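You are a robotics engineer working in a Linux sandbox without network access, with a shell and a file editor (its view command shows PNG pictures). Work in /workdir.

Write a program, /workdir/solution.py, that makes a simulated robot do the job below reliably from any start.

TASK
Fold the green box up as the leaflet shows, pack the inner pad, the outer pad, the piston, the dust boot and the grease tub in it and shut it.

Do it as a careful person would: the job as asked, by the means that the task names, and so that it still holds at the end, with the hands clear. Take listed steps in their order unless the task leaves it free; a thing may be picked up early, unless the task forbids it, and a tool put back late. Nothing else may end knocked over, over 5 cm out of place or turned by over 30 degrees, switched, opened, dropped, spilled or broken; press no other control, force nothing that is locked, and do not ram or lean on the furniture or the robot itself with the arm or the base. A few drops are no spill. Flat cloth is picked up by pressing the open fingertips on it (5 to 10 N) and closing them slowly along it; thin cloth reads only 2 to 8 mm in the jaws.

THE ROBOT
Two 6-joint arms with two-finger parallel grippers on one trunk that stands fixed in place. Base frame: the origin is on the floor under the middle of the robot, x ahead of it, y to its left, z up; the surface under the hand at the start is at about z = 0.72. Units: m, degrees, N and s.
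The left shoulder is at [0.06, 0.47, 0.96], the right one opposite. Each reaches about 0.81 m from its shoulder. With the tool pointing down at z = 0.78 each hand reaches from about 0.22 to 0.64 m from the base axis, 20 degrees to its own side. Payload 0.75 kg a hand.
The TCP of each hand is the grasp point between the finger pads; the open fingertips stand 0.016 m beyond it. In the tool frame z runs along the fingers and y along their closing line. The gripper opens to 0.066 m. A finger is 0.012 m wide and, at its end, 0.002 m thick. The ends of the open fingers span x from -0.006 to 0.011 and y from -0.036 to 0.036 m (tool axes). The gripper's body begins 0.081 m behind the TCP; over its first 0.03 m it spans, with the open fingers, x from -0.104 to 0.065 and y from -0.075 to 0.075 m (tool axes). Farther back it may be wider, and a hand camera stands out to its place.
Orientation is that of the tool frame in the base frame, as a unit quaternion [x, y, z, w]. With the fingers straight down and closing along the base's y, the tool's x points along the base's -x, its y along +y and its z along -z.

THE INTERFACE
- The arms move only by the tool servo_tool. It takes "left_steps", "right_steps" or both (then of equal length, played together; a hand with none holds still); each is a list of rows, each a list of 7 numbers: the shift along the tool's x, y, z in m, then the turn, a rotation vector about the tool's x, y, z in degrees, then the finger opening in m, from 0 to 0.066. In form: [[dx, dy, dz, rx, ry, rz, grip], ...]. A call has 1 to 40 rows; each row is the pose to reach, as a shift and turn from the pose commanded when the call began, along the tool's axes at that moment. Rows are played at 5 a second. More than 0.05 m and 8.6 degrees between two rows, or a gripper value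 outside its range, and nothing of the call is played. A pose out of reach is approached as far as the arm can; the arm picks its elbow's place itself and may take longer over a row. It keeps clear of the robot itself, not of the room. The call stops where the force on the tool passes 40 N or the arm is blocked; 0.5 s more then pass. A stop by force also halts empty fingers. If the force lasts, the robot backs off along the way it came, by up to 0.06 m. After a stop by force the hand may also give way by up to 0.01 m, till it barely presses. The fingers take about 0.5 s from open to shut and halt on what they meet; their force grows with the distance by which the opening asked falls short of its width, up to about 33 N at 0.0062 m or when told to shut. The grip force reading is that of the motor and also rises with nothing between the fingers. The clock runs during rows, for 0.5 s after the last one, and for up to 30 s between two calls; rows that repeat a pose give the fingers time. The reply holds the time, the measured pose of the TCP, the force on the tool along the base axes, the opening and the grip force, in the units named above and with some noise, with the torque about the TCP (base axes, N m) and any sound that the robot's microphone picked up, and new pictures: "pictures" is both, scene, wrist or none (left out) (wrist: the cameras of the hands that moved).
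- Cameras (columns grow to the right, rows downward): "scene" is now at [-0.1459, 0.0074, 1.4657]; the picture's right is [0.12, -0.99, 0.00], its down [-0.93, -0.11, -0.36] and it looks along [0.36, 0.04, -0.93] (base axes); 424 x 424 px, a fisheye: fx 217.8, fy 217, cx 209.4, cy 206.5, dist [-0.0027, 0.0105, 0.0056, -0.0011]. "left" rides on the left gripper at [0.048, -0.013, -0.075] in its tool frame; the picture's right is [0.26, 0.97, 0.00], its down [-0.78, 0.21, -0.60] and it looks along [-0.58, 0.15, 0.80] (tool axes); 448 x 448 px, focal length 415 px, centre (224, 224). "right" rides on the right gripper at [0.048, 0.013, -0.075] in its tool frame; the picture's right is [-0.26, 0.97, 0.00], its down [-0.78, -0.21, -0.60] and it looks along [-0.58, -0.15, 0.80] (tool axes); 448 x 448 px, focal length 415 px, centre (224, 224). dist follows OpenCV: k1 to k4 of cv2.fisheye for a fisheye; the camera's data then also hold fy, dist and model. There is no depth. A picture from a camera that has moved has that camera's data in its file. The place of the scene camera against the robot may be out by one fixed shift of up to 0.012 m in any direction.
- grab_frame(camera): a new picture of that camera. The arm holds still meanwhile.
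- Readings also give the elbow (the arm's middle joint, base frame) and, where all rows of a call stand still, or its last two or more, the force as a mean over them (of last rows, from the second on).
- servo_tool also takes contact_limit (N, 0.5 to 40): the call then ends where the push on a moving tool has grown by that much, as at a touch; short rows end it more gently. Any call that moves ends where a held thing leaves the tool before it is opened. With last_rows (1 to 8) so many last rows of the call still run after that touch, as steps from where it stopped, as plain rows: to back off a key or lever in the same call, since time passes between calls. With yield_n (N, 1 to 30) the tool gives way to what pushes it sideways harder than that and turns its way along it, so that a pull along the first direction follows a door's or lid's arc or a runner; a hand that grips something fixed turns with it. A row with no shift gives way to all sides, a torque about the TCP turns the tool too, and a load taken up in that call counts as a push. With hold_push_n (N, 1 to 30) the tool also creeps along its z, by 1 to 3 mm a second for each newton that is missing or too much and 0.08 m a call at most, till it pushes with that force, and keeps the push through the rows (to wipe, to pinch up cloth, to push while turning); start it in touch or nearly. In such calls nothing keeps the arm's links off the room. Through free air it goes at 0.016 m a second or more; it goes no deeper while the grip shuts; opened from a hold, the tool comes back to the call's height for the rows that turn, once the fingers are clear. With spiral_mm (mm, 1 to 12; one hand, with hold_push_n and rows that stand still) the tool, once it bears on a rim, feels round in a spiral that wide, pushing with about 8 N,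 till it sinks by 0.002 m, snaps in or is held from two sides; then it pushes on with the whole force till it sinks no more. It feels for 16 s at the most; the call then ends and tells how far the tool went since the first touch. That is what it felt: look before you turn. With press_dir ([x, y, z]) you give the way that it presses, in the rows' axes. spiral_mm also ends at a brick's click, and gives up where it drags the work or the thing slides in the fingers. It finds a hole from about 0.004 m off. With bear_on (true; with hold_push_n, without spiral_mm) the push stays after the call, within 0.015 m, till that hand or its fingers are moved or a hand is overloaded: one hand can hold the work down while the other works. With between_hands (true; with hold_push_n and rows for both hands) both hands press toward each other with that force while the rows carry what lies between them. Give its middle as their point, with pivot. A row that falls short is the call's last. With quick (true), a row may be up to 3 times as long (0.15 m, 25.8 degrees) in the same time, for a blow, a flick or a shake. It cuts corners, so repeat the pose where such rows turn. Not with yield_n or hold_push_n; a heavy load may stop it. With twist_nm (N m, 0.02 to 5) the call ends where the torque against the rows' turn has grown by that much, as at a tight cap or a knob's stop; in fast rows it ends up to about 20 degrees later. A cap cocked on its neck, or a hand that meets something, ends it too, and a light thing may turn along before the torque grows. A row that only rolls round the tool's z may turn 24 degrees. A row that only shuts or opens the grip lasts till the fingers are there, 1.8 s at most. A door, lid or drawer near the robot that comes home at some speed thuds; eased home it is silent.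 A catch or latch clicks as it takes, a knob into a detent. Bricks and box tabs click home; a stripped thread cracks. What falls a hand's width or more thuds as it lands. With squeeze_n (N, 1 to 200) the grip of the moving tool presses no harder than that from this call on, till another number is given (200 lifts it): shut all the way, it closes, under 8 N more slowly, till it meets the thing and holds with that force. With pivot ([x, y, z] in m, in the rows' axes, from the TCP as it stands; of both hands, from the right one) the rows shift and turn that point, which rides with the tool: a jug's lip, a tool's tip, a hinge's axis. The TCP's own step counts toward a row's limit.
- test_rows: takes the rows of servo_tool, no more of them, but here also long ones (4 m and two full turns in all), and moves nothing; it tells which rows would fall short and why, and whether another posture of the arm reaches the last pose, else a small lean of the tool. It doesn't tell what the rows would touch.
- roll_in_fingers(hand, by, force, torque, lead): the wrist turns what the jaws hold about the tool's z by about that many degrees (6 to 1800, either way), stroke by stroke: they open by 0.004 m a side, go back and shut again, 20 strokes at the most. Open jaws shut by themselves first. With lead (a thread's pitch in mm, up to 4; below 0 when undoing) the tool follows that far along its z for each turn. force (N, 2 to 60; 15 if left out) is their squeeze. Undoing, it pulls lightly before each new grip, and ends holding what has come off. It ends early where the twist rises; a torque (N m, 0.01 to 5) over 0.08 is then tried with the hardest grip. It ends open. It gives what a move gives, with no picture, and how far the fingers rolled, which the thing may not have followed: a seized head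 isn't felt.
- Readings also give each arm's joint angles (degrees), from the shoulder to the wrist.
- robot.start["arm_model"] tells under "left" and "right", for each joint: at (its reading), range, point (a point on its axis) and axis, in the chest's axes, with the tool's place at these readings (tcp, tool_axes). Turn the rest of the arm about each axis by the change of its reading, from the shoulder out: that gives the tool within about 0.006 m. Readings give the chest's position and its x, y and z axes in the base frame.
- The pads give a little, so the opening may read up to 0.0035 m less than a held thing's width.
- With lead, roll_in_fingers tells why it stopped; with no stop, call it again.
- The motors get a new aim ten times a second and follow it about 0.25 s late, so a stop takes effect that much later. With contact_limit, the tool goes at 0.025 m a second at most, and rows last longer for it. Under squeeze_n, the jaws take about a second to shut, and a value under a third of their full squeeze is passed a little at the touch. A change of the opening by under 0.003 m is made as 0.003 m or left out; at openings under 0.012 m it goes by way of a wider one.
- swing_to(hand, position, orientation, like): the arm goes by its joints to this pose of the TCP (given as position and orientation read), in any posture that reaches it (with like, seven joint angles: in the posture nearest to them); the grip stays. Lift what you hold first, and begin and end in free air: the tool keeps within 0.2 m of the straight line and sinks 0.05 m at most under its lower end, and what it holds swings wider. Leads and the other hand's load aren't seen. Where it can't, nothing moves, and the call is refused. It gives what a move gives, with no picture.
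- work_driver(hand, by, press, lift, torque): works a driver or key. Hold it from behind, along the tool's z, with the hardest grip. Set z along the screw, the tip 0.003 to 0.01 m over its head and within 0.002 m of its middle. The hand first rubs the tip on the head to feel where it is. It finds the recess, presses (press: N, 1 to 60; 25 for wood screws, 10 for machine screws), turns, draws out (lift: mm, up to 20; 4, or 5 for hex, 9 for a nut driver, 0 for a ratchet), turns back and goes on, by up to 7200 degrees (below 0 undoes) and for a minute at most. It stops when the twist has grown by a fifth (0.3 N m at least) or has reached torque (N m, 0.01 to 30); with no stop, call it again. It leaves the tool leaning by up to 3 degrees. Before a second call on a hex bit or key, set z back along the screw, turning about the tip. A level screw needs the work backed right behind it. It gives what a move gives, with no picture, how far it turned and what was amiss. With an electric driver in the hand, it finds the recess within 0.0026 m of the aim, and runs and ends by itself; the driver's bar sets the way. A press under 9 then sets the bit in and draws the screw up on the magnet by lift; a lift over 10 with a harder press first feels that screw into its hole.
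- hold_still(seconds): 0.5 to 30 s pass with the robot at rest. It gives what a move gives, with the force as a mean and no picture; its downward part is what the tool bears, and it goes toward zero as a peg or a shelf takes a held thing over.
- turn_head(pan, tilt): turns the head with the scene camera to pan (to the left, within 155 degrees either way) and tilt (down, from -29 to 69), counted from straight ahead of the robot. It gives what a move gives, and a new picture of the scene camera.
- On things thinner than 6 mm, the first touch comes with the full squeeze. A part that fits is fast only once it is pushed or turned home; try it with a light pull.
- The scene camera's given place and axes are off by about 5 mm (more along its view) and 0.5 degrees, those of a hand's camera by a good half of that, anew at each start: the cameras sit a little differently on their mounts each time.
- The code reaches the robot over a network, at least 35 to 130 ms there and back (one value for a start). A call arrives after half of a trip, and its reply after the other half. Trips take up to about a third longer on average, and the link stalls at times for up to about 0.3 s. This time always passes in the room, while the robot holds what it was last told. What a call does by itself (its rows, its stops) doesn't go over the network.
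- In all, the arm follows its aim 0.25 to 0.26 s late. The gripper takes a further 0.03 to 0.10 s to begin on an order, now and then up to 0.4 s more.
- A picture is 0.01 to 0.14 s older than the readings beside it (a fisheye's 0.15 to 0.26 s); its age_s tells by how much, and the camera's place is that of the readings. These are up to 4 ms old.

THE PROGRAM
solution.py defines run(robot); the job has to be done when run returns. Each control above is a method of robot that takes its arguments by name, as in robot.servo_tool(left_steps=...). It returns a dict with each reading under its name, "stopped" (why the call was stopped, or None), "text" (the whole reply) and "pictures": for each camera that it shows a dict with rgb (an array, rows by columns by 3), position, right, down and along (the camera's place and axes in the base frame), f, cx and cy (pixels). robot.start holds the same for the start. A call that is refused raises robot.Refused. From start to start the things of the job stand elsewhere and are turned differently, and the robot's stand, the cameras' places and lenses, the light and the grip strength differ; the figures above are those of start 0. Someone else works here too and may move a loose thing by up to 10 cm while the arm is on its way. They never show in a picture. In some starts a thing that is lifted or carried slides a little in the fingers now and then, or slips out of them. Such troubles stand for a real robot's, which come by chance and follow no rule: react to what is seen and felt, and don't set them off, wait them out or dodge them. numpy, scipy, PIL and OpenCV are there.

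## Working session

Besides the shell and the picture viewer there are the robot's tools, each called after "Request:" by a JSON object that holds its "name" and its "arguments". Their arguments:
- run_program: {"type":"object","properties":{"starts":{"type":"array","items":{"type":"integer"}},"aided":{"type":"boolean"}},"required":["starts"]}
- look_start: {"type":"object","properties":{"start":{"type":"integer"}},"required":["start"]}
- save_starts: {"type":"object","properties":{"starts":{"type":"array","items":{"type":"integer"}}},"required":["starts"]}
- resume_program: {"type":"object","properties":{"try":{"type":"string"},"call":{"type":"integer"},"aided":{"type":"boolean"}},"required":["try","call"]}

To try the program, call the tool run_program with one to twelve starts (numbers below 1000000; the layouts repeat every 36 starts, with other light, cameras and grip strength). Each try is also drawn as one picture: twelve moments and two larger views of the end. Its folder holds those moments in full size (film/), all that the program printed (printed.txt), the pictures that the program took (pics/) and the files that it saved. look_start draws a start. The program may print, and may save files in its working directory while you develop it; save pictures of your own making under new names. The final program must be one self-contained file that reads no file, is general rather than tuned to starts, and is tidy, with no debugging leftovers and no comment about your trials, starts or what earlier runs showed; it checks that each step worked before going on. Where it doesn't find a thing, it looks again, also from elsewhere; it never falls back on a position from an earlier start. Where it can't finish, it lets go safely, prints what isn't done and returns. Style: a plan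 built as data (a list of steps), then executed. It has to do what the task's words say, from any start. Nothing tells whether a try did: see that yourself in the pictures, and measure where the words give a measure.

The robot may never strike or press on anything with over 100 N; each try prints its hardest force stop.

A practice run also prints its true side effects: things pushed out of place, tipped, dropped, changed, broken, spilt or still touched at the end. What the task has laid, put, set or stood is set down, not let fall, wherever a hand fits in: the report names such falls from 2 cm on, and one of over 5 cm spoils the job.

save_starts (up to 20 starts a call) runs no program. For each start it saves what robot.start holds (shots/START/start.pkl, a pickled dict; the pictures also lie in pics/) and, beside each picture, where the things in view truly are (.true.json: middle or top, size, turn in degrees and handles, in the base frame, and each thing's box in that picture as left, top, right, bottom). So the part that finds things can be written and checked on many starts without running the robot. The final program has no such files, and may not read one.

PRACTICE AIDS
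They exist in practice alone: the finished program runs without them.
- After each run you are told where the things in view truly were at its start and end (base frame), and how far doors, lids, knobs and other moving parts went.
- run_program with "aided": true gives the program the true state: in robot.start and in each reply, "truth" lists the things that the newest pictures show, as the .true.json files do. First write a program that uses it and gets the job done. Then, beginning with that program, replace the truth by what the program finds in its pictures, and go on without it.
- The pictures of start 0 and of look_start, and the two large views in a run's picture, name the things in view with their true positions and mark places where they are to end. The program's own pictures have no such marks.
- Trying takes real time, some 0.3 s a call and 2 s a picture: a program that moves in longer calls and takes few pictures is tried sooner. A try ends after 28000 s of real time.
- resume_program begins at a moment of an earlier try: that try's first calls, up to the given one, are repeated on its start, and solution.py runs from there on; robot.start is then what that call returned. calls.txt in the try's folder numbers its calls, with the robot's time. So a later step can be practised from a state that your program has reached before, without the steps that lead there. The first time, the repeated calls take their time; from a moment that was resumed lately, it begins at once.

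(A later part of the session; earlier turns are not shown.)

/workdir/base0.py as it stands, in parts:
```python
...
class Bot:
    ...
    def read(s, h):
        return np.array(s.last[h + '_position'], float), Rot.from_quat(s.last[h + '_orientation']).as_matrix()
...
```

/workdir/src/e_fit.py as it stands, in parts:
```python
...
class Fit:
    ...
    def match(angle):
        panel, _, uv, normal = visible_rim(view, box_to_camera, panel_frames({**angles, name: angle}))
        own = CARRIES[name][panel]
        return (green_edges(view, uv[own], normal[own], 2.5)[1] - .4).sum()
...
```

```bash
cd /workdir && cat src/e_parts.py; sed -n '/== 23/,$p' runs/072_start21/out.txt | head -24 | cut -c1-170
```

```text
# ---------------------------------------------------------------- finding the parts
# A part is an upright solid of one tone. Its pose is the one at which that tone ends just where its outline should be seen.

def ramp(x, zero, one):
    return np.clip((x - zero) / (one - zero), 0, 1)


def tones(view):
    """For each pixel, from 0 to 1, how far it has each of the tones that tell the things on the bench apart."""
    if not hasattr(view, 'tones'):
        r, g, b = cv2.split(cv2.GaussianBlur(view.rgb, (0, 0), .7) + 4)
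        warm, yellow = np.log(r / g), np.log(g / b)
        grey = ramp(np.abs(warm + yellow), .42, .2) * ramp(np.abs(warm), .3, .18)
        view.tones = {'red': ramp(warm, .35, .6) * ramp(yellow, .45, .25),
                      'orange': np.maximum(ramp(warm, .3, .48) * ramp(yellow, .45, .65), ramp(r, 215, 245) * ramp(warm, .15, .22)),
                      'dark': np.maximum(ramp(np.abs(warm + yellow), .5, .3) * ramp(np.abs(warm), .3, .2) * ramp(view.light, 150, 110), ramp(view.light / (cv2.dilate(view.light, np.ones((5, 5))) + 1), .7, .5) * ramp(view.light, 80, 50)),
                      'grey': grey,
                      'blue': ramp(warm, -.05, -.12) * ramp(yellow, -.08, -.16),
                      'yellow': ramp(warm, -.05, .05) * ramp(warm, .46, .38) * ramp(yellow, .56, .66),
                      'wood': ramp(warm, .1, .16) * ramp(warm, .46, .38) * ramp(yellow, .17, .25) * ramp(yellow, .66, .56) * ramp(view.light, 12, 20)}
    return view.tones


def disc(radius):
    return np.array([(np.cos(a), np.sin(a)) for a in np.radians(np.arange(0, 360, 15))]) * radius


class Part:
    """A loose part. Its layers of the one tone are each an outline, a hole and two depths under its top, in millimetres."""

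    def __init__(self, name, height, tone, squeeze, *layers):
        self.name, self.height, self.tone, self.squeeze, self.layers = name, height, tone, squeeze, layers
        self.half = np.max(layers[0][0], 0) / 1000
        self.round = np.ptp(self.half) < .002

    def solid(self, pose):
        return block(pose, (*-self.half, 0), (*self.half, self.height), self.half[1] * (1 if self.round else .7))

    def balls(self, pose, radius=.007):
        """Balls that fill the part's rim, each as its middle and its radius."""
        rim = np.array(self.layers[0][0])[::2] / 1000
        rim *= 1 - radius / np.linalg.norm(rim, axis=1, keepdims=True)
        return np.array([(*apply(pose, (x, y, z)), radius) for x, y in rim for z in (radius, self.height - radius)])

    def shadow(self, toward, yaw, cell, size):
        """A mask of the part as it shows in the plane of its top, from a camera that lies this far to the side for each unit of height."""
        mask = np.zeros((2 * size + 1,) * 2, np.uint8)
        for outline, hole, start, end in self.layers:
            for depth in np.linspace(start, end, 2 + int((end - start) * np.linalg.norm(toward))):
                shapes = [(np.array(shape) @ turn(EZ, yaw)[:2, :2].T + toward * depth) / 1000 for shape in (outline, hole) if shape is not None]
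                cv2.fillPoly(mask, [np.round((shape / cell + size) * 16).astype(np.int32) for shape in shapes], 1, shift=4)
        return mask

    def guesses(self, view, top, middle, reach, cell=.003):
        """The few places and turns at which a rough pattern of the part fits a picture best."""
        grid = np.arange(-reach - .06, reach + .06, cell)
        x, y = np.meshgrid(middle[0] + grid, middle[1] + grid)
        P = apply(inv(view.pose), np.stack([x, y, np.full(x.shape, top - self.layers[-1][3] / 2000)], -1))
        uv = view.pixels(P)
        known = view.inside(uv, 0) & (P[..., 2] > .02) & (sample(view.hidden, uv) < .5)
        tone, fits = (sample(tones(view)[self.tone], uv) * known).astype(np.float32), []
        yaws = [0] if self.round else range(0, 180, 15)
        for yaw in yaws:
            inside = self.shadow(np.zeros(2), yaw, cell, 20)
            wide, wider = (cv2.dilate(cv2.morphologyEx(inside, cv2.MORPH_CLOSE, np.ones((13, 13))), cv2.getStructuringElement(cv2.MORPH_ELLIPSE, (k, k))) for k in (3, 7))
            fits.append(cv2.filter2D(tone, -1, inside / inside.sum() - (wider - wide) / (wider - wide).sum()))
        best, which = np.max(fits, 0), np.argmax(fits, 0)
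        peaks = np.argwhere((best == cv2.dilate(best, np.ones((7, 7)))) & (best > .15) & (np.hypot(x - middle[0], y - middle[1]) < reach))
        peaks = sorted(map(tuple, peaks), key=lambda k: -best[k])[:4]
        return [vec(x[k], y[k], yaws[which[k]] + flip) for k in peaks for flip in ([0] if self.round else (0, 180))]

    def refine(self, view, top, pose, scales):
        """Shifts and turns a pose (x, y, yaw) until the tone ends most sharply at the part's outline. Gives it with that sharpness."""
        cell, size = .0005, 180
        mask = self.shadow((view.pose[:2, 3] - pose[:2]) / (view.pose[2, 3] - top), pose[2], cell, size)
        rim = np.vstack([c[::8, 0] for c in cv2.findContours(mask, cv2.RETR_LIST, cv2.CHAIN_APPROX_NONE)[0] if len(c) > 60])
        soft = cv2.GaussianBlur(mask.astype(np.float32), (0, 0), 3)
        normal = -np.stack([slope[rim[:, 1], rim[:, 0]] for slope in np.gradient(soft)[::-1]], 1)
        normal /= np.linalg.norm(normal, axis=1, keepdims=True) + 1e-9
        probes, yaw = (rim - size) * cell + normal * vec(-.003, -.0014, .0008, .003)[:, None, None], pose[2]
        steps = np.array([(i, j, k) for i in (0, -1, 1) for j in (0, -1, 1) for k in ([0] if self.round else (0, -1, 1))]) * vec(.001, .001, 1.5)
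        for scale in scales:
            poses = pose + scale * steps
            uv = view.project(np.array([apply(frame(turn(EZ, a - yaw), (x, y, top)), np.pad(probes, ((0, 0), (0, 0), (0, 1)))) for x, y, a in poses]))
            seen = (view.inside(uv, 0) & (sample(view.hidden, uv) < .5)).all(1)
            sharp = np.tensordot(sample(tones(view)[self.tone], uv), (.5, .5, -.5, -.5), (1, 0))
            score = (sharp * seen).sum(1) / np.maximum(seen.sum(1), .75 * len(rim))
            pose = poses[score.argmax()]
        return score.max(), pose

    def find(self, view, middle, reach, level=TABLE):
        """The part's pose within reach of a place, and how well it matches (0 to 1)."""
        top = level + self.height
        rough = [self.refine(view, top, guess, (3, 3, 3, 2, 1)) for guess in self.guesses(view, top, middle, reach)]
        if not rough:
            return None, 0.
        score, (x, y, yaw) = self.refine(view, top, max(rough, key=lambda pair: pair[0])[1], (1, 1, .4, .4))
        return frame(turn(EZ, yaw), (x, y, level)), score


PLATE = _both([(32, -21), (36, -5.5), (44, -5.5), (44, 4), (39, 4), (37.5, 7), (23, 18.3), (8, 20.8)])
LINING = _both([(27.5, -17), (32, 4), (20, 14), (8, 16.5)])
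PARTS = {part.name: part for part in (
    Part('inner pad', .016, 'red', 22, (PLATE, None, 0, 5)),
    Part('outer pad', .016, 'dark', 22, (PLATE, None, 0, 5), (LINING, None, 5, 16)),
    Part('piston', .026, 'grey', 15, (disc(17), None, 0, 1)),
    Part('dust boot', .016, 'dark', 5, (disc(21.5), disc(16), 3, 13), (disc(19), disc(16), 0, 16)),
    Part('grease tub', .024, 'orange', 14, (disc(18), None, 0, 5)))}


== 23 pack the dust boot | call 695 t 1408
head 0.77 154 156 0.75 14
dust boot left cost 4.59 z [ 0.45 -0.12 -0.88] [0.628 0.191] -> [ 0.37  -0.028] 0
dust boot left cost 2.23 z [ 0.45 -0.12 -0.88] [0.628 0.191] -> [0.532 0.232] 60
look dust boot 0.45 [ 2.6 -1. ]
pack the dust boot: the dust boot is not where it was
head 0.77 189 191 0.88 14
709  fit 201 0.80 moved 1 -0 -0.0 err 6 -1 0.3  | 
== 23 pack the dust boot | call 709 t 1445
head 0.45 119 92 0.65 14
dust boot left cost 4.40 z [ 0.45 -0.12 -0.88] [0.629 0.19 ] -> [ 0.37  -0.028] 0
look dust boot 0.44 [ 2.  -0.6]
pack the dust boot: the dust boot is not where it was
head 0.76 165 170 0.77 14
722  fit 209 0.84 moved -0 0 -0.1 err 5 -1 0.1  | 
== 23 pack the dust boot | call 722 t 1479
head 0.44 120 119 0.69 14
dust boot left cost 4.37 z [ 0.45 -0.12 -0.88] [0.63 0.19] -> [ 0.37  -0.028] 0
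look dust boot 0.42 [ 1.6 -0.6]
pack the dust boot: the dust boot is not where it was
head 0.76 157 157 0.77 12
735  fit 203 0.80 moved 1 -0 0.1 err 6 -1 0.2  | 
== 23 pack the dust boot | call 735 t 1513
head 0.44 113 109 0.69 15
```

```bash
cd /workdir && cat /tmp/p1.py; python3 /tmp/p1.py 72:21:696:712; grep -h "^look" runs/07[02]_start*/out.txt | awk '{k=$2" "$3; if ($3 ~ /^[0-9]/) {k=$2; v=$3} else v=$4; a[k]=a[k]" "v} END {for (k in a) print k":"a[k]}'; grep -h "^put" runs/07[02]_start*/out.txt | awk '{k=$2" "$3; if ($3 ~ /^[0-9]/) {k=$2; v=$3} else v=$4; a[k]=a[k]" "v} END {for (k in a) print "put "k":"a[k]}'
```

```text
import sys; sys.path.insert(0,'/workdir')
from dev import *
def pics(run,s,lo,hi,cams=('left','right')):
    n=0; out=[]
    for e in load(run,s):
        if 'reply' in e: n=e['n']
        if 'snap' in e and lo<=n<=hi and e['snap'] in cams:
            im=gam(np.array(e['pic']['rgb']),.75).copy(); cv2.putText(im,f'{s}:{n}',(5,20),0,.6,(255,255,0),2); out.append(im)
    return out
if __name__=='__main__':
    ims=[]
    for a in sys.argv[1:]:
        r,s,lo,hi,*c=a.split(':'); ims+=pics(r,s,int(lo),int(hi),c or ('left','right'))
    sheet(ims,min(4,len(ims)),scale=.8 if len(ims)>4 else 1)
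grease tub: 0.93 0.92 0.66 0.8 0.96 0.87 0.85 0.58 0.94 0.93 0.56 0.66 0.8 0.98 0.63 0.94 0.89 0.99 1.0 0.0 1.0 0.86 0.0 0.95 0.88 0.92 1.0 1.0 0.88
inner pad: 0.96 0.97 0.91 0.94 0.92 0.91 0.98 0.98 0.54 0.53 0.95 0.94 0.9 0.95 0.93 0.95 0.95 0.97 0.94 0.93 0.95 0.96 0.88 0.97 0.82 0.92 0.81 0.97 0.98 0.96 0.98 0.97 0.9 0.96 0.97 0.97 0.91 0.91
piston: 0.98 0.99 0.99 1.0 0.99 0.88 0.99 0.99 0.83 0.96 1.0 0.99 0.94 0.96 0.99 0.94 0.96 0.95 0.92 1.0 1.0 0.93 0.52 0.9 0.88 0.93 0.99 0.99 0.99
outer pad: 0.98 0.88 0.9 0.92 0.95 0.92 0.91 0.94 0.96 0.98 0.92 0.89 0.75 0.93 0.94 0.95 0.9 0.96 0.96 0.97 0.96 0.86 0.95 0.87 0.85 0.96 0.85 0.96 0.92 0.96 0.94 0.91 0.93
dust boot: 0.93 0.88 0.93 0.94 0.93 0.87 0.85 0.8 0.88 0.94 0.93 0.83 0.93 0.94 0.92 0.89 0.63 0.75 0.94 0.93 0.93 0.84 0.45 0.44 0.42 0.49 0.42 0.47 0.79 0.89 0.96 0.93 0.9 0.91
put grease tub: 0.89 1.0 0.92 1.0 1.0 0.77 0.97 0.93 1.0 1.0 0.79 1.0 0.99 0.97 0.99 0.97 1.0 0.93 0.81 0.99 0.91 1.0 0.84 0.95 0.98 0.97
put inner pad: 0.94 0.94 0.97 0.96 0.94 0.94 0.96 0.69 0.68 0.93 0.95 0.92 0.91 0.97 0.93 0.96 0.92 0.95 0.92 0.94 0.95 0.95 0.95 0.91 0.94 0.94 0.93 0.97 0.96 0.96 0.96 0.95 0.95 0.97 0.98 0.96
put piston: 0.86 1.0 0.96 1.0 0.92 1.0 0.78 1.0 0.89 1.0 0.92 0.99 0.68 1.0 1.0 1.0 0.92 0.99 0.93 0.99 0.99 0.77 0.94 0.65 1.0 0.69 0.94 1.0
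put outer pad: 0.94 0.94 0.89 0.99 0.9 0.92 0.91 0.94 0.89 0.94 0.9 0.98 0.91 0.89 0.88 0.91 0.86 0.94 0.87 0.89 0.91 0.94 0.94 0.86 0.93 0.88 0.83 0.96 0.89 0.91 0.91
put dust boot: 0.92 0.85 0.93 0.93 0.81 0.89 0.85 0.93 0.8 0.94 0.81 0.95 0.96 0.64 0.84 0.81 0.83 0.74 0.94 0.84 0.92 0.98 0.88 0.83 0.92 0.86 0.9 0.86
```

View /workdir/v/a.png

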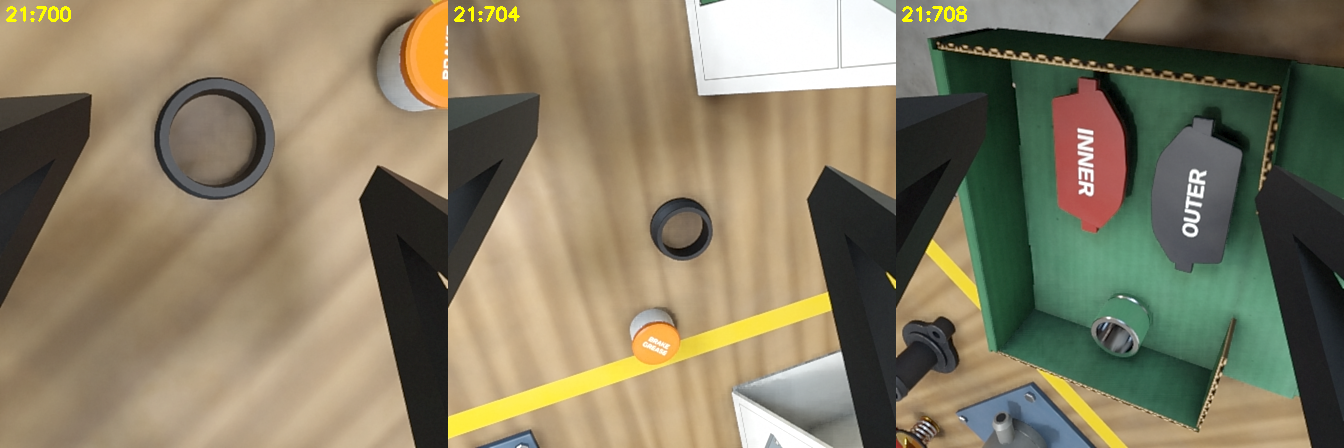

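```bash
cd /workdir && grep -H -A1 -E "^look [a-z ]+ 0\.[0-6]" runs/07[02]_start*/out.txt | grep -v "^--" | sed 's/runs.//; s/.out.txt//' | cut -c1-140 | head -50; sed -n '/== 3 /,/== 4/p' runs/072_start6/out.txt | cut -c1-150
```

```text
070_start14:look grease tub 0.66 [0.4 0. ]
070_start14-121 grip       tip 62 -302 8.5 miss 0.5 -0.4 -0.2 F -16 -5 5 w 34.5 g 13 |  | 341 208 721 y23 t0
070_start20:look inner pad 0.54 [ 1.6 -0.2]
070_start20-52 grip       tip 219 -323 1.6 miss -0.6 -2.0 -1.1 F 5 8 -1 w 39.6 g 21 |  | 334 239 721 y-18 t0
070_start20:look inner pad 0.53 [-0.6 -1. ]
070_start20-663 grip       tip 184 -214 4.5 miss -1.4 -2.0 -0.6 F -6 -4 5 w 40.7 g 20 | front 89.5 | 344 -6 722 y-1 t0
070_start20:look grease tub 0.58 [-0.4  2. ]
070_start20-759 grip       tip 198 -376 8.3 miss 0.8 0.8 -0.4 F -9 -3 6 w 33.4 g 13 | flap 56.6 | 344 -6 721 y-1 t0
070_start5:look grease tub 0.56 [-2.4 -0.4]
070_start5-660 grip       tip 267 -162 9.9 miss 2.6 0.7 0.5 F -3 -2 4 w 33.6 g 13 |  | 343 -7 721 y0 t0
070_start9:look grease tub 0.66 [-1.  0.]
070_start9-138 grip       tip 236 -199 5.4 miss -2.4 -1.0 -3.5 F -2 -4 4 w 33.0 g 13 |  | 370 196 721 y-15 t0
072_start11:look grease tub 0.63 [-6. -3.]
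072_start11-657 grip       tip 206 -209 9.4 miss 0.9 0.7 0.1 F -13 -11 4 w 34.6 g 12 |  | 338 -16 721 y0 t0
072_start12:look dust boot 0.63 [0.  0.4]
072_start12-82 grip       tip -16 -257 4.2 miss -0.4 1.2 -0.3 F -7 -4 6 w 37.4 g 5 |  | 435 165 721 y20 t0
072_start21:look dust boot 0.45 [ 2.6 -1. ]
072_start21-pack the dust boot: the dust boot is not where it was
072_start21:look dust boot 0.44 [ 2.  -0.6]
072_start21-pack the dust boot: the dust boot is not where it was
072_start21:look dust boot 0.42 [ 1.6 -0.6]
072_start21-pack the dust boot: the dust boot is not where it was
072_start21:look dust boot 0.49 [ 1.4 -0.4]
072_start21-pack the dust boot: the dust boot is not where it was
072_start21:look dust boot 0.42 [ 1.8 -1.4]
072_start21-pack the dust boot: the dust boot is not where it was
072_start21:look dust boot 0.47 [ 2.  -0.4]
072_start21-pack the dust boot: the dust boot is not where it was
072_start31:look piston 0.52 [ 1.4 -1.6]
072_start31-69 grip       tip 13 -289 7.6 miss -1.4 -0.8 -2.1 F -8 -3 5 w 33.7 g 13 |  | 312 169 721 y26 t0
072_start31:look grease tub 0.0 False
072_start31-pack the grease tub: the grease tub is not where it was
072_start4:look grease tub 0.0 False
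072_start4-clear the grease tub out of the way: the grease tub is not where it was
== 3 clear the inner pad out of the way | call 40 t 88
inner pad right cost 0.33 z [ 0.  0. -1.] [ 0.456 -0.152] -> [ 0.544 -0.26 ] -120
look inner pad 0.96 [ 3.6 -2.4]
47 grip       tip 145 -220 1.0 miss -0.4 -2.9 -1.6 F 6 12 -6 w 0.0 g 17 |  | 413 103 721 y-24 t0
clear the inner pad out of the way: the inner pad is not between the fingers
== 3 clear the inner pad out of the way | call 52 t 109
inner pad right cost 1.71 z [ 0.34 -0.07 -0.94] [ 0.549 -0.144] -> [ 0.544 -0.26 ] -90
look inner pad 0.97 [-2.  -0.4]
61 grip       tip 226 -172 5.5 miss 1.9 1.1 1.2 F -7 -13 5 w 41.4 g 22 |  | 413 103 721 y-24 t0
62 up         tip 222 -177 41.6 miss -1.4 -3.9 -7.7 F 11 20 -10 w 41.4 g 22 |  | 413 103 721 y-24 t0
71 down       tip 265 -278 6.0 miss 0.3 0.4 1.8 F -13 -12 11 w 41.4 g 22 |  | 413 103 721 y-24 t0
put inner pad 0.95 (array([0.6, 1. ]), 1)
== 4 clear the outer pad out of the way | call 76 t 149
```

```bash
cd /workdir && cat src/o_front.py; sed -n '/== 16/,$p' runs/072_start16/out.txt | head -60 | cut -c1-210
```

```text
# ---------------------------------------------------------------- raising the front wall and rolling the inner wall over
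# The tool leans out over the front, so that its fingers are a ramp under the inner wall's edge.

RIDGE, INNER_HINGE, INNER_EDGE = -.1247, -.1315, -.1763
FRONT_WALL = ('front', 'top', 'inner', 'floor', 'fearL', 'fearR')


def front_frames(front, top, inner):
    return panel_frames({'front': front, 'top': top, 'inner': inner})


def front_jaws(room, tip, tilt, lean, side, finger, width):
    """The tool's pose with its inner (1) or outer (-1) fingertip at a point of the box."""
    R = turn(EX, tilt)
    lowest = .0047 * abs(np.sin(np.radians(lean)))
    return room.box @ tool_pose(tip + R @ EZ * lowest, R @ turn(EY, lean) @ -EZ, side * R @ EY, side * finger, width)


def under_edge(along, shape, overlap, slope):
    """Where a fingertip is that carries the inner wall's edge on a face rising at this slope, or pushes the wall once that is steeper."""
    T = front_frames(*shape)['inner']
    steep = np.radians(max(slope, sum(shape)))
    return apply(T, (along, INNER_EDGE, 0)) + overlap * vec(0, np.cos(steep), -np.sin(steep))


def scoop_stroke(room, along, lean, side, tilt=36, goal=80):
    """The outer fingertip gets under the edge and swings the front wall up."""
    def at(tip, push=(0, 0), step=.025):
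        return Way(front_jaws(room, tip, tilt, lean, side, -1, .03), .03, room.box[:3, :3] @ (0, *push), step)

    slope, (start, top, inner) = 84 - tilt, (room.angles.get(name, 0.) for name in ('front', 'top', 'inner'))
    foot = under_edge(along, (start, top, inner), .013, slope)
    foot[2] = max(foot[2], .004)
    arc = [under_edge(along, (front, min(26, top + .5 * (front - start)), inner + min(6, .3 * (front - start))), .013, slope) for front in np.linspace(start + 5, goal, 9)]
    stroke = [at(foot + (0, -.025, .07)), at(foot + (0, -.025, .01)), at(foot - EY * .025, step=.005), at(foot, step=.006)]
    stroke += [at(tip, (2, 1), .012) for tip in arc]
    rest = under_edge(along, (set_of(goal) - 8, top, inner), .005, slope)
    return stroke + [at(tip, step=.02) for tip in arc[-2:3:-1]] + [at(rest), at(rest + (0, -.025, .01)), at(rest + (0, -.03, .05))]


def roll_stroke(room, along, lean, side):
    """The inner fingertip stands the front wall up, wipes the inner wall over and down until its tabs meet the floor,
    and lands on the floor before it. The outer finger backs the front wall."""
    def at(front, top, inner, reach, push, shift=(0, 0, 0), step=.01):
        angle = front + top + inner
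        tilt = np.interp(angle, (170, 205, 240), (35, 8, -12))
        tip = under_edge(along, (front, top, inner), INNER_HINGE - INNER_EDGE - reach, 113 - tilt) + shift
        tip = tip - turn(EX, tilt)[:, 1] * np.interp(angle, (150, 200), (.002, 0))
        width = np.clip(backed(tip, tilt, front) + np.interp(angle, (190, 215), (.008, 0)), .018, WIDE - .002)
        return Way(front_jaws(room, tip, tilt, lean, side, 1, width), width, room.box[:3, :3] @ (0, *push), step, wait=int(front > 85))

    front, top, inner = np.maximum([room.angles.get(name, 0.) for name in FRONT], (22, 0, 0))
    stroke = [at(front, top, inner, .025, (0, 0), shift, .025) for shift in ((0, -.05, .04), (0, -.025, 0))]
    stroke += [at(max(front, angle), top + more, inner + more, .02, (more * .5, 0)) for angle, more in ((0, 0), (50, 2), (66, 4), (80, 5), (89, 7))]
    stroke += [at(90, max(top + 7, shape[0]), max(inner + 7, shape[1]), reach, push) for *shape, reach, push in (
        (42, 15, .022, (5, -3)), (62, 17, .025, (3, -6)), (82, 20, .028, (1, -8)), (96, 26, .031, (2, -7)), (98, 40, .035, (3, -5)),
        (98, 52, .04, (4, -3)), (98, 59, .047, (4, -3)))]
    return stroke


def backed(tip, tilt, front):
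    """The opening at which the outer finger touches the front wall, with the inner fingertip at a point."""
    _, closing, up = turn(EX, tilt).T
    wall = front_frames(front, 0, 0)['front']
    corner = apply(wall, (tip[0], RIDGE, 0)) - tip
    by_tip = -np.dot(corner, wall[:3, 2]) / np.dot(closing, wall[:3, 2])
    return max(by_tip, -np.dot(corner, closing) - .1 * np.dot(corner, up)) if np.dot(corner, up) > 0 else by_tip


def pinch_way(room, along, lean, side):
    """The fingers squeeze the inner wall to the front wall; the inner one is a ramp that helps the tabs over the floor."""
    tip = vec(along, -.066, .004)
    width = backed(tip, -12, 90)
    return Way(front_jaws(room, tip, -12, lean, side, 1, width), 0., room.box[:3, :3] @ (0, 2, -3), .005, width, 5)


def seat_ways(room, along, lean, side):
    """The fingers rub the pinched double wall down: first from where they pinched it, then from higher up."""
    def at(tilt, height, push):
        return Way(front_jaws(room, vec(along, -.0733, height), tilt, lean, side, 0, 0), 0., -EZ * push, .005, .009, 4)

    return [at(-8, .008, 8), at(-4, .008, 16), at(-5, .008, 24), at(-3, .01, 0), at(4, .026, 0), at(4, .024, 12), at(-5, .02, 24)]


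def front_options(stroke_of, room):
    return [(abs(lean) / 20 + abs(along) * 10, stroke_of(room, along, lean, side)) for along in (0, -.02, .02) for lean in LEANS[:7] for side in (1, -1)]


def rub_options(room):
    crease = room.box @ frame(p=(0, -.0034, 0)) @ crease_axes('top', 0)
    return [(abs(lean) / 8, rub_stroke(crease, .0482, crease_size('inner')[1], lean, side)) for lean in LEANS[:5] for side in (1, -1)]


def roll_options(room):
    return front_options(lambda *how: (roll_stroke(*how), [pinch_way(*how)], seat_ways(*how)), room)


def front_hold(room):
    jobs = [roll_options(room)] + ([front_options(scoop_stroke, room), rub_options(room)] if room.angles.get('front', 0) < 22 else [])
    return 'left', hold_options(room, 'left', [(0, .055), (0, .04)], EY, lean=34), ('floor',), [(options, FRONT_WALL) for options in jobs]


def lift_front(room):
    """Takes the inner wall's edge off the table; the bend goes into the crease behind it."""
    play(room, 'right', room.best('right', rub_options(room), FRONT_WALL, 'inner wall'))
    room.expect(front=0., top=12., inner=10.)


def raise_front(room):
    stroke = room.best('right', front_options(scoop_stroke, room), FRONT_WALL, 'front wall')
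    room.travel('right', stroke[0].pose, stroke[0].grip)
    room.rig.follow('right', stroke[:2])
    room.rig.settle('right')
    room.rig.follow('right', stroke[2:])
    back_off(room, 'right')
    room.expect(front=33., top=12., inner=10.)


def seat_tabs(room, ways):
    """Rubs the double wall down until its tabs click into their slots, and lets go of it."""
    rig, arm = room.rig, room.rig.arm['right']
    for squeeze in (14, 20, 9):
        if rig.clicks < 2:
            rig.follow('right', ways[:2], squeeze_n=7)
            rig.follow('right', ways[1:], squeeze_n=squeeze)
            sync(rig, room, 'seat', 'right')  # DEV
    free = raised(arm.aim, max(0, apply(arm.pose, TIP)[2] - apply(arm.aim, TIP)[2]))
    rig.follow('right', [Way(free, 0., wait=1), Way(free, .015, wait=3), Way(raised(free, .015), .02, step=.006)])
    rig.follow('right', [Way(raised(free, .03), .03), Way(raised(free, .08), .03)], squeeze_n=200)
    room.expect(front=89., top=80., inner=100.)


def pinch_walls(room, pinch):
    """Squeezes the double wall until its creases have given way. Tells whether the hand still has it."""
    rig, arm = room.rig, room.rig.arm['right']
    for attempt in range(3):
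        if attempt:
            opening = arm.width + .006
            rig.follow('right', [Way(arm.aim, opening, wait=2), Way(pinch.pose, opening, -10 * EZ, .004, wait=3)])
        if not rig.follow('right', [pinch]):
            return False
        rig.wait(9)
        sync(rig, room, 'pinch', 'right')  # DEV
        if arm.width < .0135:
            break
    return True


def roll_over(room):
    """Rolls the inner wall over, pinches it, and seats it in the same grip."""
    rig = room.rig
    (above, *roll), (pinch,), seat = room.best('right', roll_options(room), FRONT_WALL, 'inner wall')
    room.travel('right', above.pose, above.grip)
    rolled = rig.follow('right', roll, squeeze_n=200)
    sync(rig, room, 'roll', 'right')  # DEV
    if rolled and pinch_walls(room, pinch):
        rig.follow('right', seat[:3], squeeze_n=14)
        sync(rig, room, 'rub', 'right')  # DEV
        seat_tabs(room, seat[3:])
    back_off(room, 'right')
    room.expect(front=89., top=80., inner=100.)


def seat_again(room):
    ways = room.best('right', front_options(seat_ways, room), FRONT_WALL, 'inner wall')[4:]
    room.travel('right', raised(ways[0].pose, .06), .03)
    room.rig.follow('right', [Way(ways[0].pose, .03)])
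    room.rig.settle('right')
    seat_tabs(room, ways[:1] + ways)


def fold_front(room):
    """The left hand holds the floor, and the right one takes the front wall on from where it stands."""
    hold(room, *front_hold(room))
    rolled = False
    for _ in range(8):
        inspect(room, 'right', ('front',))
        front, top, inner = (room.angles[name] for name in FRONT)
        if front > 78 and room.rig.clicks >= 2:
            room.angles.update(front=89.5, top=80., inner=100.)
            return let_go(room, 'left')
        if front > 78:
            seat_again(room)
        elif rolled:
            raise Trouble('the inner wall has sprung back')
        elif front > 22:
            roll_over(room)
            rolled = True
        elif under_edge(0, (front, top, inner), 0, 0)[2] > .005:
            raise_front(room)
        else:
            lift_front(room)
    raise Trouble('the tabs have not clicked')


== 16 fold the front wall up and roll the inner wall over | call 389 t 766
pair cost 3.49 left [ 0.   -0.56 -0.83]
head 0.69 162 162 0.92 1
394  fit 96 0.73 moved 1 1 0.3 err -6 3 0.6 front 0(0) | top -4(-0)
inner wall right [-0.    0.07 -1.  ] cost 0.05 slack 24 gap 55 q [53. 31. 95.  7. 49. 52.]
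400 work       tip 2 -119 39.7 miss 2.3 3.7 4.1 F -9 -25 13 w 66.0 g 0 | inner 51.0 top 15.8 | 328 59 721 y0 t0
403  fit 129 0.83 moved 5 -3 -0.6 err -1 1 0.1 front 0(-0) | sideR 98(92) sideL 96(92) top 9(4) inner 15(22)
front wall right [-0.    0.59 -0.81] cost 0.06 slack 16 gap 18 q [ 38.  20. 121.  69.  29. -16.]
408  fit 201 0.84 moved -2 4 -0.1 err -4 5 0.0 front 37(-99) | bearR 96(92) sideL 94(91) top 10(6) inner 11(23)
inner wall right [-0.    0.57 -0.82] cost 2.40 slack 11 gap 8 q [ 39.  17. 128.  72.  27. -19.]
410 roll       tip -17 -67 12.0 miss 3.1 -1.1 2.6 F 5 -0 9 w 34.1 g 6 | fearL 93.9 fearR 94.1 front 90.7 inner 123.7 sideL 90.1 | 329 58 721 y0 t0
412 pinch      tip -17 -71 8.7 miss 2.9 3.3 2.9 F 8 11 -6 w 25.3 g 28 | back 1.2 fearL 90.1 fearR 90.1 inner 141.1 top 9.3 | 328 58 723 y0 t1
415 pinch      tip -18 -71 9.6 miss 1.7 3.3 3.8 F 3 5 -1 w 34.1 g 30 | fearL 89.4 fearR 89.5 front 86.0 inner 127.6 top 7.3 | 328 57 722 y0 t1
418 pinch      tip -18 -74 9.5 miss 1.8 0.2 3.8 F 3 5 0 w 36.5 g 31 | back 0.6 front 81.8 inner 83.2 | 328 57 722 y0 t0
419 rub        tip -19 -79 5.3 miss 1.3 -6.2 -2.7 F -11 -22 24 w 37.2 g 14 | fearL 88.6 front 71.1 inner 89.7 top 8.9 | 328 57 721 y0 t0
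421 seat       tip -16 -87 6.2 miss 3.5 -13.9 -13.8 F -8 -24 18 w 34.5 g 15 | fearR 88.9 front 64.7 inner 95.6 | 328 58 721 y0 t0
423 seat       tip -17 -86 7.1 miss 3.4 -12.4 -12.9 F -3 -16 18 w 34.5 g 19 | front 66.5 inner 93.8 | 328 58 721 y0 t0
425 seat       tip -17 -91 6.0 miss 2.8 -17.2 -14.0 F -10 -28 20 w 34.1 g 8 | fearL 88.0 front 61.3 inner 97.5 | 328 58 721 y0 t0
429  fit 258 0.78 moved 1 -4 -0.4 err -3 1 0.2 front 49(-99) | top 38(6) inner 41(68)
fold the front wall up and roll the inner wall over: the inner wall has sprung back
head 0.82 199 199 0.90 2
435  fit 217 0.79 moved 0 -4 -0.5 err -3 -2 -0.4 sideL 90(90) fearL 87(87)? sideR 91(92) fearR 89(-99) | inner 41(68)
== 16 fold the front wall up and roll the inner wall over | call 435 t 908
pair cost 3.57 left [-0.01 -0.56 -0.83]
head 0.68 148 146 0.93 5
440  fit 136 0.91 moved 0 3 0.4 err -3 1 0.1 front 48(52) | top 43(6) inner 37(68)
inner wall right [-0.13  0.57 -0.81] cost 3.17 slack 8 gap 9 q [ 40.  22. 117.  61.  37.  -5.]
442 roll       tip -21 -65 9.5 miss -1.0 1.1 -0.7 F -2 -6 7 w 32.6 g 2 | back 0.1 fearL 89.6 fearR 89.6 front 89.9 inner 129.7 top 12.7 | 329 57 721 y-1 t0
444 pinch      tip -21 -68 8.8 miss -0.9 6.6 2.4 F 12 20 -7 w 24.2 g 26 | back 1.2 fearL 90.1 fearR 90.1 front 90.6 inner 140.1 | 329 56 723 y-1 t1
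447 pinch      tip -21 -68 10.6 miss -0.9 6.1 4.2 F 5 13 -6 w 24.0 g 31 | back 1.9 inner 140.7 top 11.1 | 329 55 724 y0 t2
450 pinch      tip -21 -68 12.1 miss -0.6 6.5 5.7 F -0 3 0 w 25.3 g 29 | back 2.6 bearL 88.2 inner 142.4 top 5.7 | 329 54 725 y0 t3
451 rub        tip -22 -69 4.5 miss -1.7 4.3 -4.2 F -8 -8 16 w 23.8 g 12 | back 0.1 inner 140.0 top 11.9 | 328 53 721 y0 t0
stopped: stopped in row 4 (right hand): the force on the tool passed its limit at 40 N (the readings are from after the stop); the commanded pose is now the measured one []
stopped: stopped in row 6 (right hand): the force on the tool passed its limit at 40 N (the readings are from after the stop); the commanded pose is now the measured one []
455 seat       tip -22 -70 18.1 miss 0.2 -0.1 -0.2 F -9 -15 1 w 23.8 g 13 | back 6.8 inner 136.7 sideL 90.6 top 19.4 | 328 50 730 y0 t7
457 seat       tip -22 -74 4.9 miss -2.3 -1.2 -15.8 F -6 -6 14 w 22.0 g 19 | back 0.1 inner 136.0 top 20.3 | 328 48 721 y0 t0
459 seat       tip -22 -75 5.1 miss -2.3 -2.2 -15.6 F -9 -13 15 w 23.1 g 10 | inner 136.6 top 18.0 | 328 47 721 y-1 t0
stopped: stopped in row 3 (right hand): the force on the tool passed its limit at 40 N (the readings are from after the stop); the commanded pose is now the measured one []
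466  fit 34 0.27 moved 1 -3 -0.5 err 1 19 0.1 front 36(52)? | fearL 92(88) top 42(7) inner 31(85)
head 0.34 42 21 0.62 16
469  fit 183 0.64 moved -1 -19 -0.3 err -2 3 0.3 front 48(52) | top 42(7) inner 58(85)
471  fit 127 0.89 moved -1 -0 0.1 err -3 2 0.3 front 53(52) | top 47(7) inner 40(85)
fold the front wall up and roll the inner wall over: the inner wall has sprung back
head 0.82 207 199 0.93 8
478  fit 202 0.81 moved 1 -1 -0.4 err -2 0 -0.1 sideL 90(91) fearL 88(88) sideR 92(92) fearR 88(-99) | front 48(52) top 45(7) inner 50(85)
== 16 fold the front wall up and roll the inner wall over | call 478 t 1025
head 0.46 95 96 0.89 5
slide {'left': [0.0, -1.0], 'right': [-2.0, -1.0]}
slide {'left': [-0.0, -2.0], 'right': [-2.0, -2.0]}
slide {'left': [0.0, -2.0], 'right': [-1.0, -2.0]}
490  fit 262 0.68 moved 0 -4 -1.0 err -3 -1 -0.3  | top 39(7) inner 52(85)
492  fit 266 0.65 moved 3 2 0.3 err -0 1 0.1  | front 47(51) top 42(7) inner 54(85)
head 0.46 91 91 0.95 5
slide {'left': [1.0, -1.0], 'right': [-3.0, -1.0]}
slide {'left': [2.0, -1.0], 'right': [-2.0, -1.0]}
slide {'left': [2.0, -1.0], 'right': [-1.0, -2.0]}
504  fit 248 0.63 moved -4 -3 -0.8 err -2 -2 -0.3  | top 39(7) inner 56(85)
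506  fit 246 0.80 moved 1 3 0.4 err -1 1 0.1  | top 39(7) inner 55(85)
pair cost 0.81 left [-0.   -0.56 -0.83]
head 0.66 147 148 0.90 3
```

```bash
cd /workdir && cat > /tmp/f1.py <<'E'
import sys; sys.path.insert(0,'/workdir')
import glob,re
for d in sorted(glob.glob('runs/07[02]_start*')):
    try: L=open(d+'/out.txt').read().split('\n')
    except: continue
    on=False; st=dict(front=0,top=0,inner=0); out=[]
    for l in L:
        if l.startswith('== '): on=l.startswith('== 16')
        m=re.match(r'\d+ (\w+) +tip',l)
        if m:
            for k,v in re.findall(r'\b(front|top|inner) (-?[\d.]+)',l.split('|')[1]): st[k]=float(v)
            if on and m[1] in('work','roll','pinch','rub','seat'): out.append('%s(%d,%d,%d)'%(m[1][0:2],st['front'],st['top'],st['inner'])+('!' if 'click' in l else ''))
        elif on and ' fit ' in l:
            t={k:v for k,v in re.findall(r'\b(front|top|inner) -?\d+\((-?\d+)\)',l)}
            if out and out[-1][:2] in('wo','[t','[f','[i','[]'): out.append('['+' '.join(k[0]+v for k,v in t.items())+']')
        elif on and 'sprung' in l: out.append('SPRUNG')
        elif on and 'stopped:' in l: out.append('STOP')
    print(d[5:],' '.join(out)[:330])
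E
python3 /tmp/f1.py; cat src/m_crease.py
```

```text
070_start0 wo(0,39,18) [f-0 t15 i4] [f-99 t16] STOP STOP ro(90,97,56) pi(90,70,110) ru(90,80,100)!
070_start14 wo(0,36,20) [f1] [f-99 t15] ro(90,98,45) pi(90,80,82) pi(90,70,109) ru(90,79,100)!
070_start17 wo(0,39,17) [f1 t15 i4] [f-99 t17] ro(90,98,46) pi(90,84,77) pi(90,70,110) ru(90,80,100)!
070_start2 
070_start20 wo(0,33,15) [f0 i2] [f-99 t13 i3] ro(90,98,47) pi(90,78,87) pi(90,70,100) pi(90,69,110) ru(90,80,100)!
070_start21 
070_start26 wo(0,32,18) [f-0 t11 i3] [f-99 t13] STOP ro(90,96,55) pi(90,69,110) ru(90,78,101) se(90,79,100)!
070_start5 wo(0,35,15) [f1 t13 i2] [f-99 t15 i3] ro(90,98,44) pi(90,69,110) ru(90,79,101)!
070_start9 wo(0,25,31) [f0] [f-99] ro(90,98,49) pi(90,69,110) ru(90,79,101)!
072_start1 wo(0,38,17) [f1 t14 i4] [f-99 t16] ro(90,98,46) pi(90,69,110) ru(90,79,100)!
072_start11 wo(0,18,42) [f-0] [f-99 t7 i18] STOP STOP ro(90,97,47) SPRUNG STOP ro(90,97,49) SPRUNG STOP ro(90,97,55) pi(90,69,110) ru(90,79,100)!
072_start12 wo(0,18,34) [f1] [f-99 i14] STOP ro(90,97,49) SPRUNG ro(90,98,52) pi(90,68,111) ru(90,79,100)!
072_start13 wo(0,37,16) [f0 i3] [f-99 t16 i4] ro(90,98,51) pi(90,69,110) ru(90,79,100)!
072_start15 
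072_start16 wo(0,15,51) [f-0 t4 i22] [f-99 t6 i23] ro(90,15,123) pi(90,9,141) pi(86,7,127) pi(81,7,83) ru(71,8,89) se(64,8,95) se(66,8,93) se(61,8,97) SPRUNG ro(89,12,129) pi(90,12,140) pi(90,11,140) pi(90,5,142) ru(90,11,140) STOP STOP se(90,19,136) se(90,20,136) se(90,18,136) STOP SPRUNG ro(90,13,134) pi(90,57,121) ru(90,59,120) se(90,59,
072_start2 
072_start21 wo(0,24,42) [f0 i18] [f-99 t9 i18] ro(90,98,46) pi(90,69,110) ru(90,79,101)!
072_start31 wo(0,43,15) [f0 t18 i3] [f-99 t19 i4] ro(90,98,52) pi(90,69,110) ru(90,79,100)!
072_start4 wo(0,27,31) [f-0] [f-99] STOP ro(90,97,55) pi(90,69,110) ru(90,80,100)!
072_start6 wo(0,21,41) [f-0 i16] [f-99 i18] ro(90,97,50) pi(90,69,110) ru(90,78,101) se(90,79,101) se(90,79,100)!
072_start8 wo(0,37,18) [f-0 t14 i4] [f-99 t16] ro(90,98,47) pi(90,69,110) ru(90,79,101)!
# ---------------------------------------------------------------- creasing a panel while the other hand holds its neighbour flat
# A crease's axes: origin on the table under the hinge, x toward the panel that stays flat, z up.
# A flat panel is first pinched up by its edge. Once it keeps a small angle, the outer finger gets under it and takes it along its arc.
# Card springs back, so it is bent too far and held there for some seconds.

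LEANS = (0, -8, 8, -16, 16, -24, 24, -32, 32)
LEVELS = (-2.8, -2.3, -3.3, -1.8, -2.8, -1.2, -2.5)
YIELD, CREASE_MOMENT = 14., 1.25


def set_of(bend, held=False):
    """The angle that a crease keeps after it was bent this far."""
    return max(0., (.655 if held else .56) * (bend - YIELD))


def crease_axes(name, along):
    """A crease's axes in the flat blank, at a distance along its hinge."""
    _, point, axis, _ = PANELS[name]
    return frame(np.array([np.cross(axis, EZ), axis, EZ]).T, point * (1, 1, 0) + axis * along)


def crease_size(name):
    """How far a panel stands out from its hinge, and the force at its edge that bends it."""
    outline = PANELS[name][3]
    corners = apply(inv(crease_axes(name, 0)), np.c_[outline, np.zeros(len(outline))])
    length = -corners[:, 0].min()
    return length, CREASE_MOMENT * np.ptp(corners[:, 1]) / length


def face_point(radius, angle):
    """A point of a folded panel's outer face, in its crease's axes."""
    c, s = np.cos(np.radians(angle)), np.sin(np.radians(angle))
    return vec(-radius * c - CARD / 2 * s, 0, CARD / 2 + radius * s - CARD / 2 * c)


def jaw_pose(crease, point, tilt, width, lean, side, finger):
    """The tool's pose with its inner (1) or outer (-1) fingertip at a point. It tilts about the hinge, and leans along it."""
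    z = turn(EY, tilt) @ turn(EX, lean) @ -EZ
    lowest = .0047 * abs(np.sin(np.radians(lean)))
    return crease @ tool_pose(point + turn(EY, tilt) @ EZ * lowest, z, side * turn(EY, tilt) @ EX, side * finger, width)


def pinch_stroke(crease, length, start, lean, side, level, goal=40.):
    """The outer fingertip slides up to the panel's edge, the inner one presses the flat neighbour, and the hand squeezes and tilts about that one."""
    inner = vec(WIDE - .0015 + face_point(length, start)[0], 0, CARD)
    touch, push = crease[:3, :3] @ (3.5, 0, -3), crease[:3, :3] @ (5, 0, -17)

    def reach(bend):
        x, _, z = face_point(length, bend) - inner
        return np.degrees(np.arctan2(z, -x)), np.hypot(x, z)

    def at(tilt, width, back=0., height=0.):
        return jaw_pose(crease, inner + (-back, 0, height), tilt, width, lean, side, 1)

    above, near, down = (at(level, WIDE, .005, height) for height in (.065, .01, 0))
    path = [(reach(bend)[0] - reach(start)[0] + level, reach(bend)[1]) for bend in start + (goal - start) * vec(0, .04, .1, .2, .36, .56, .78, 1)]
    over = [Way(at(tilt, width), width - min(.006 + .003 * k, .015), push, .02, width, wait=2 * (k in (0, 7))) for k, (tilt, width) in enumerate(path)]
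    tilt, width = path[-1]
    return ([Way(above, WIDE), Way(near, WIDE)],
            [Way(down, WIDE, step=.004), Way(down, WIDE, touch * (0, 0, 1)), Way(at(level, WIDE), WIDE, touch, .002, wait=1), Way(at(level, WIDE), WIDE, push, wait=1), *over],
            [Way(at(tilt, width, 0, .004), width - .006, width=width), Way(at(tilt, WIDE, 0, .01), WIDE, wait=1), Way(at(tilt, WIDE, 0, .02), WIDE),
             Way(raised(near, .025), WIDE)])


def rub_stroke(crease, length, force, lean, side, goal=58.):
    """The outer fingertip comes down on the table, bears on the panel's edge and takes it up by friction."""
    def at(point, bend=0.):
        return jaw_pose(crease, point, -4 + .25 * bend, WIDE, lean, side, -1)

    def push(size, slant):
        return crease[:3, :3] @ turn(EY, slant) @ EX * size

    foot = vec(-length - .007, 0, 0)
    up = [Way(at(foot), WIDE, push(4, 90), .004, wait=1), Way(at(foot + EX * .007), WIDE, push(1.6 * force, 35), .003, wait=2)]
    up += [Way(at(face_point(length, bend), bend), WIDE, push(force * (1.5 + .7 * bend / goal), max(0, bend - 25)), .005) for bend in np.linspace(4, goal, 9)]
    up[-1].wait = 2
    return ([Way(at(foot + EZ * .07), WIDE), Way(at(foot + EZ * .01), WIDE)], up,
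            [Way(at(face_point(length, goal) + (-.022, 0, .005), goal), WIDE), Way(at(foot + EZ * .05), WIDE)])


def arc_stroke(crease, length, force, start, goal, tilt, lean, side):
    """The outer finger gets under the panel's edge, takes it along its arc, and lets it come back."""
    first = np.clip(face_point(length, start)[2] - .001, .004, .012)

    def at(bend, gap=0., height=0.):
        overlap = np.interp(bend, (30, 80), (first, .012))
        by_edge = face_point(length, bend) + overlap * (turn(EY, tilt) @ (.1, 0, -1))
        by_tip = face_point(length - overlap, bend)
        point = by_edge + (by_tip - by_edge) * np.interp(bend - tilt, (80, 95), (0, 1))
        return jaw_pose(crease, point + (-gap, 0, height), tilt, WIDE, lean, side, -1)

    def push(bend):
        size = np.interp(bend, (0, 35, 70, 130), (2.5 + force, 3.5 + force, 2 + force, 1.4 * force))
        return crease[:3, :3] @ turn(EY, max(0, bend - 90)) @ EX * size

    angles = [a for a in (*range(11, 50, 7), *range(54, 180, 9)) if start + 3 < a < goal - 3] + [goal]
    up = [Way(at(start, .008), WIDE, step=.006), Way(at(start), WIDE, push(start) * (start < 30), .004, wait=1)]
    up += [Way(at(bend), WIDE, push(bend), .006 if bend < 40 else .012) for bend in angles]
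    rest = max(set_of(goal), start, 30)
    back = [Way(at(bend), WIDE, push(bend) * (bend - rest) / (goal - rest), .015) for bend in np.arange(goal - 15, rest, -15)]
    return [Way(at(start, .008, .05), WIDE), Way(at(start, .008, .008), WIDE)], up, back + [Way(at(rest, .008), WIDE), Way(at(rest, .008, .05), WIDE)]


def play(room, hand, parts, linger=0., squeeze=200):
    """Plays a stroke of three parts: the way there, the work, and, after holding the card bent for a while, the way back."""
    rig, (toward, work, back) = room.rig, parts
    room.travel(hand, toward[0].pose, toward[0].grip)
    rig.follow(hand, toward[1:])
    rig.settle(hand)
    done = rig.follow(hand, work, squeeze_n=squeeze)
    sync(rig, room, 'work', hand)  # DEV
    if done and linger:
        done = rig.press_home(hand, work[-1].force, linger)
        sync(rig, room, 'held', hand)  # DEV
    if not done:
        back = [Way(rig.arm[hand].aim, back[-1].grip, wait=1), Way(raised(rig.arm[hand].aim, .05), back[-1].grip)]
    return rig.follow(hand, back, squeeze_n=200) and done


def lift_options(room, name, alongs, level):
    start, length = np.clip(room.angles.get(name, 0.), 0, 4), crease_size(name)[0]
    return [(abs(lean) / 8 + .2 * k, pinch_stroke(room.box @ crease_axes(name, along), length, start, lean, side, level))
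            for k, along in enumerate(alongs) for lean in LEANS[:7] for side in (1, -1)], (name, PANELS[name][0])


def arc_options(room, name, alongs, goal):
    start = max(3., room.angles.get(name, 0.))
    return [(abs(lean) / 20 + .2 * k + abs(tilt + 5) / 8, arc_stroke(room.box @ crease_axes(name, along), *crease_size(name), start, goal, tilt, lean, side))
            for k, along in enumerate(alongs) for tilt in (-5, -2) for lean in LEANS for side in (1, -1)], (name, PANELS[name][0])


def crease_hold(room, name, spots, alongs, goal, *_):
    jobs = [lift_options(room, name, alongs, LEVELS[0]), arc_options(room, name, alongs, goal)]
    return 'right', hold_options(room, 'right', spots, -EY), (PANELS[name][0],), jobs


def crease(room, name, spots, alongs, goal, linger, least):
    """The right hand holds the panel's neighbour at one of some spots. The left one bends the panel until it keeps the least angle."""
    hold(room, *crease_hold(room, name, spots, alongs, goal))
    for level in LEVELS:
        inspect(room, 'left', (name,))
        if room.angles[name] >= least:
            return let_go(room, 'right')
        if room.angles[name] < 4:
            play(room, 'left', room.best('left', *lift_options(room, name, alongs, level), name), squeeze=13)
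            room.expect(**{name: 12.})
        else:
            play(room, 'left', room.best('left', *arc_options(room, name, alongs, goal), name), linger)
            room.expect(**{name: set_of(goal, linger > 4)}, **{ear: -25. for ear in EARS if PANELS[ear][0] == name})
    raise Trouble('it does not stay up')
```

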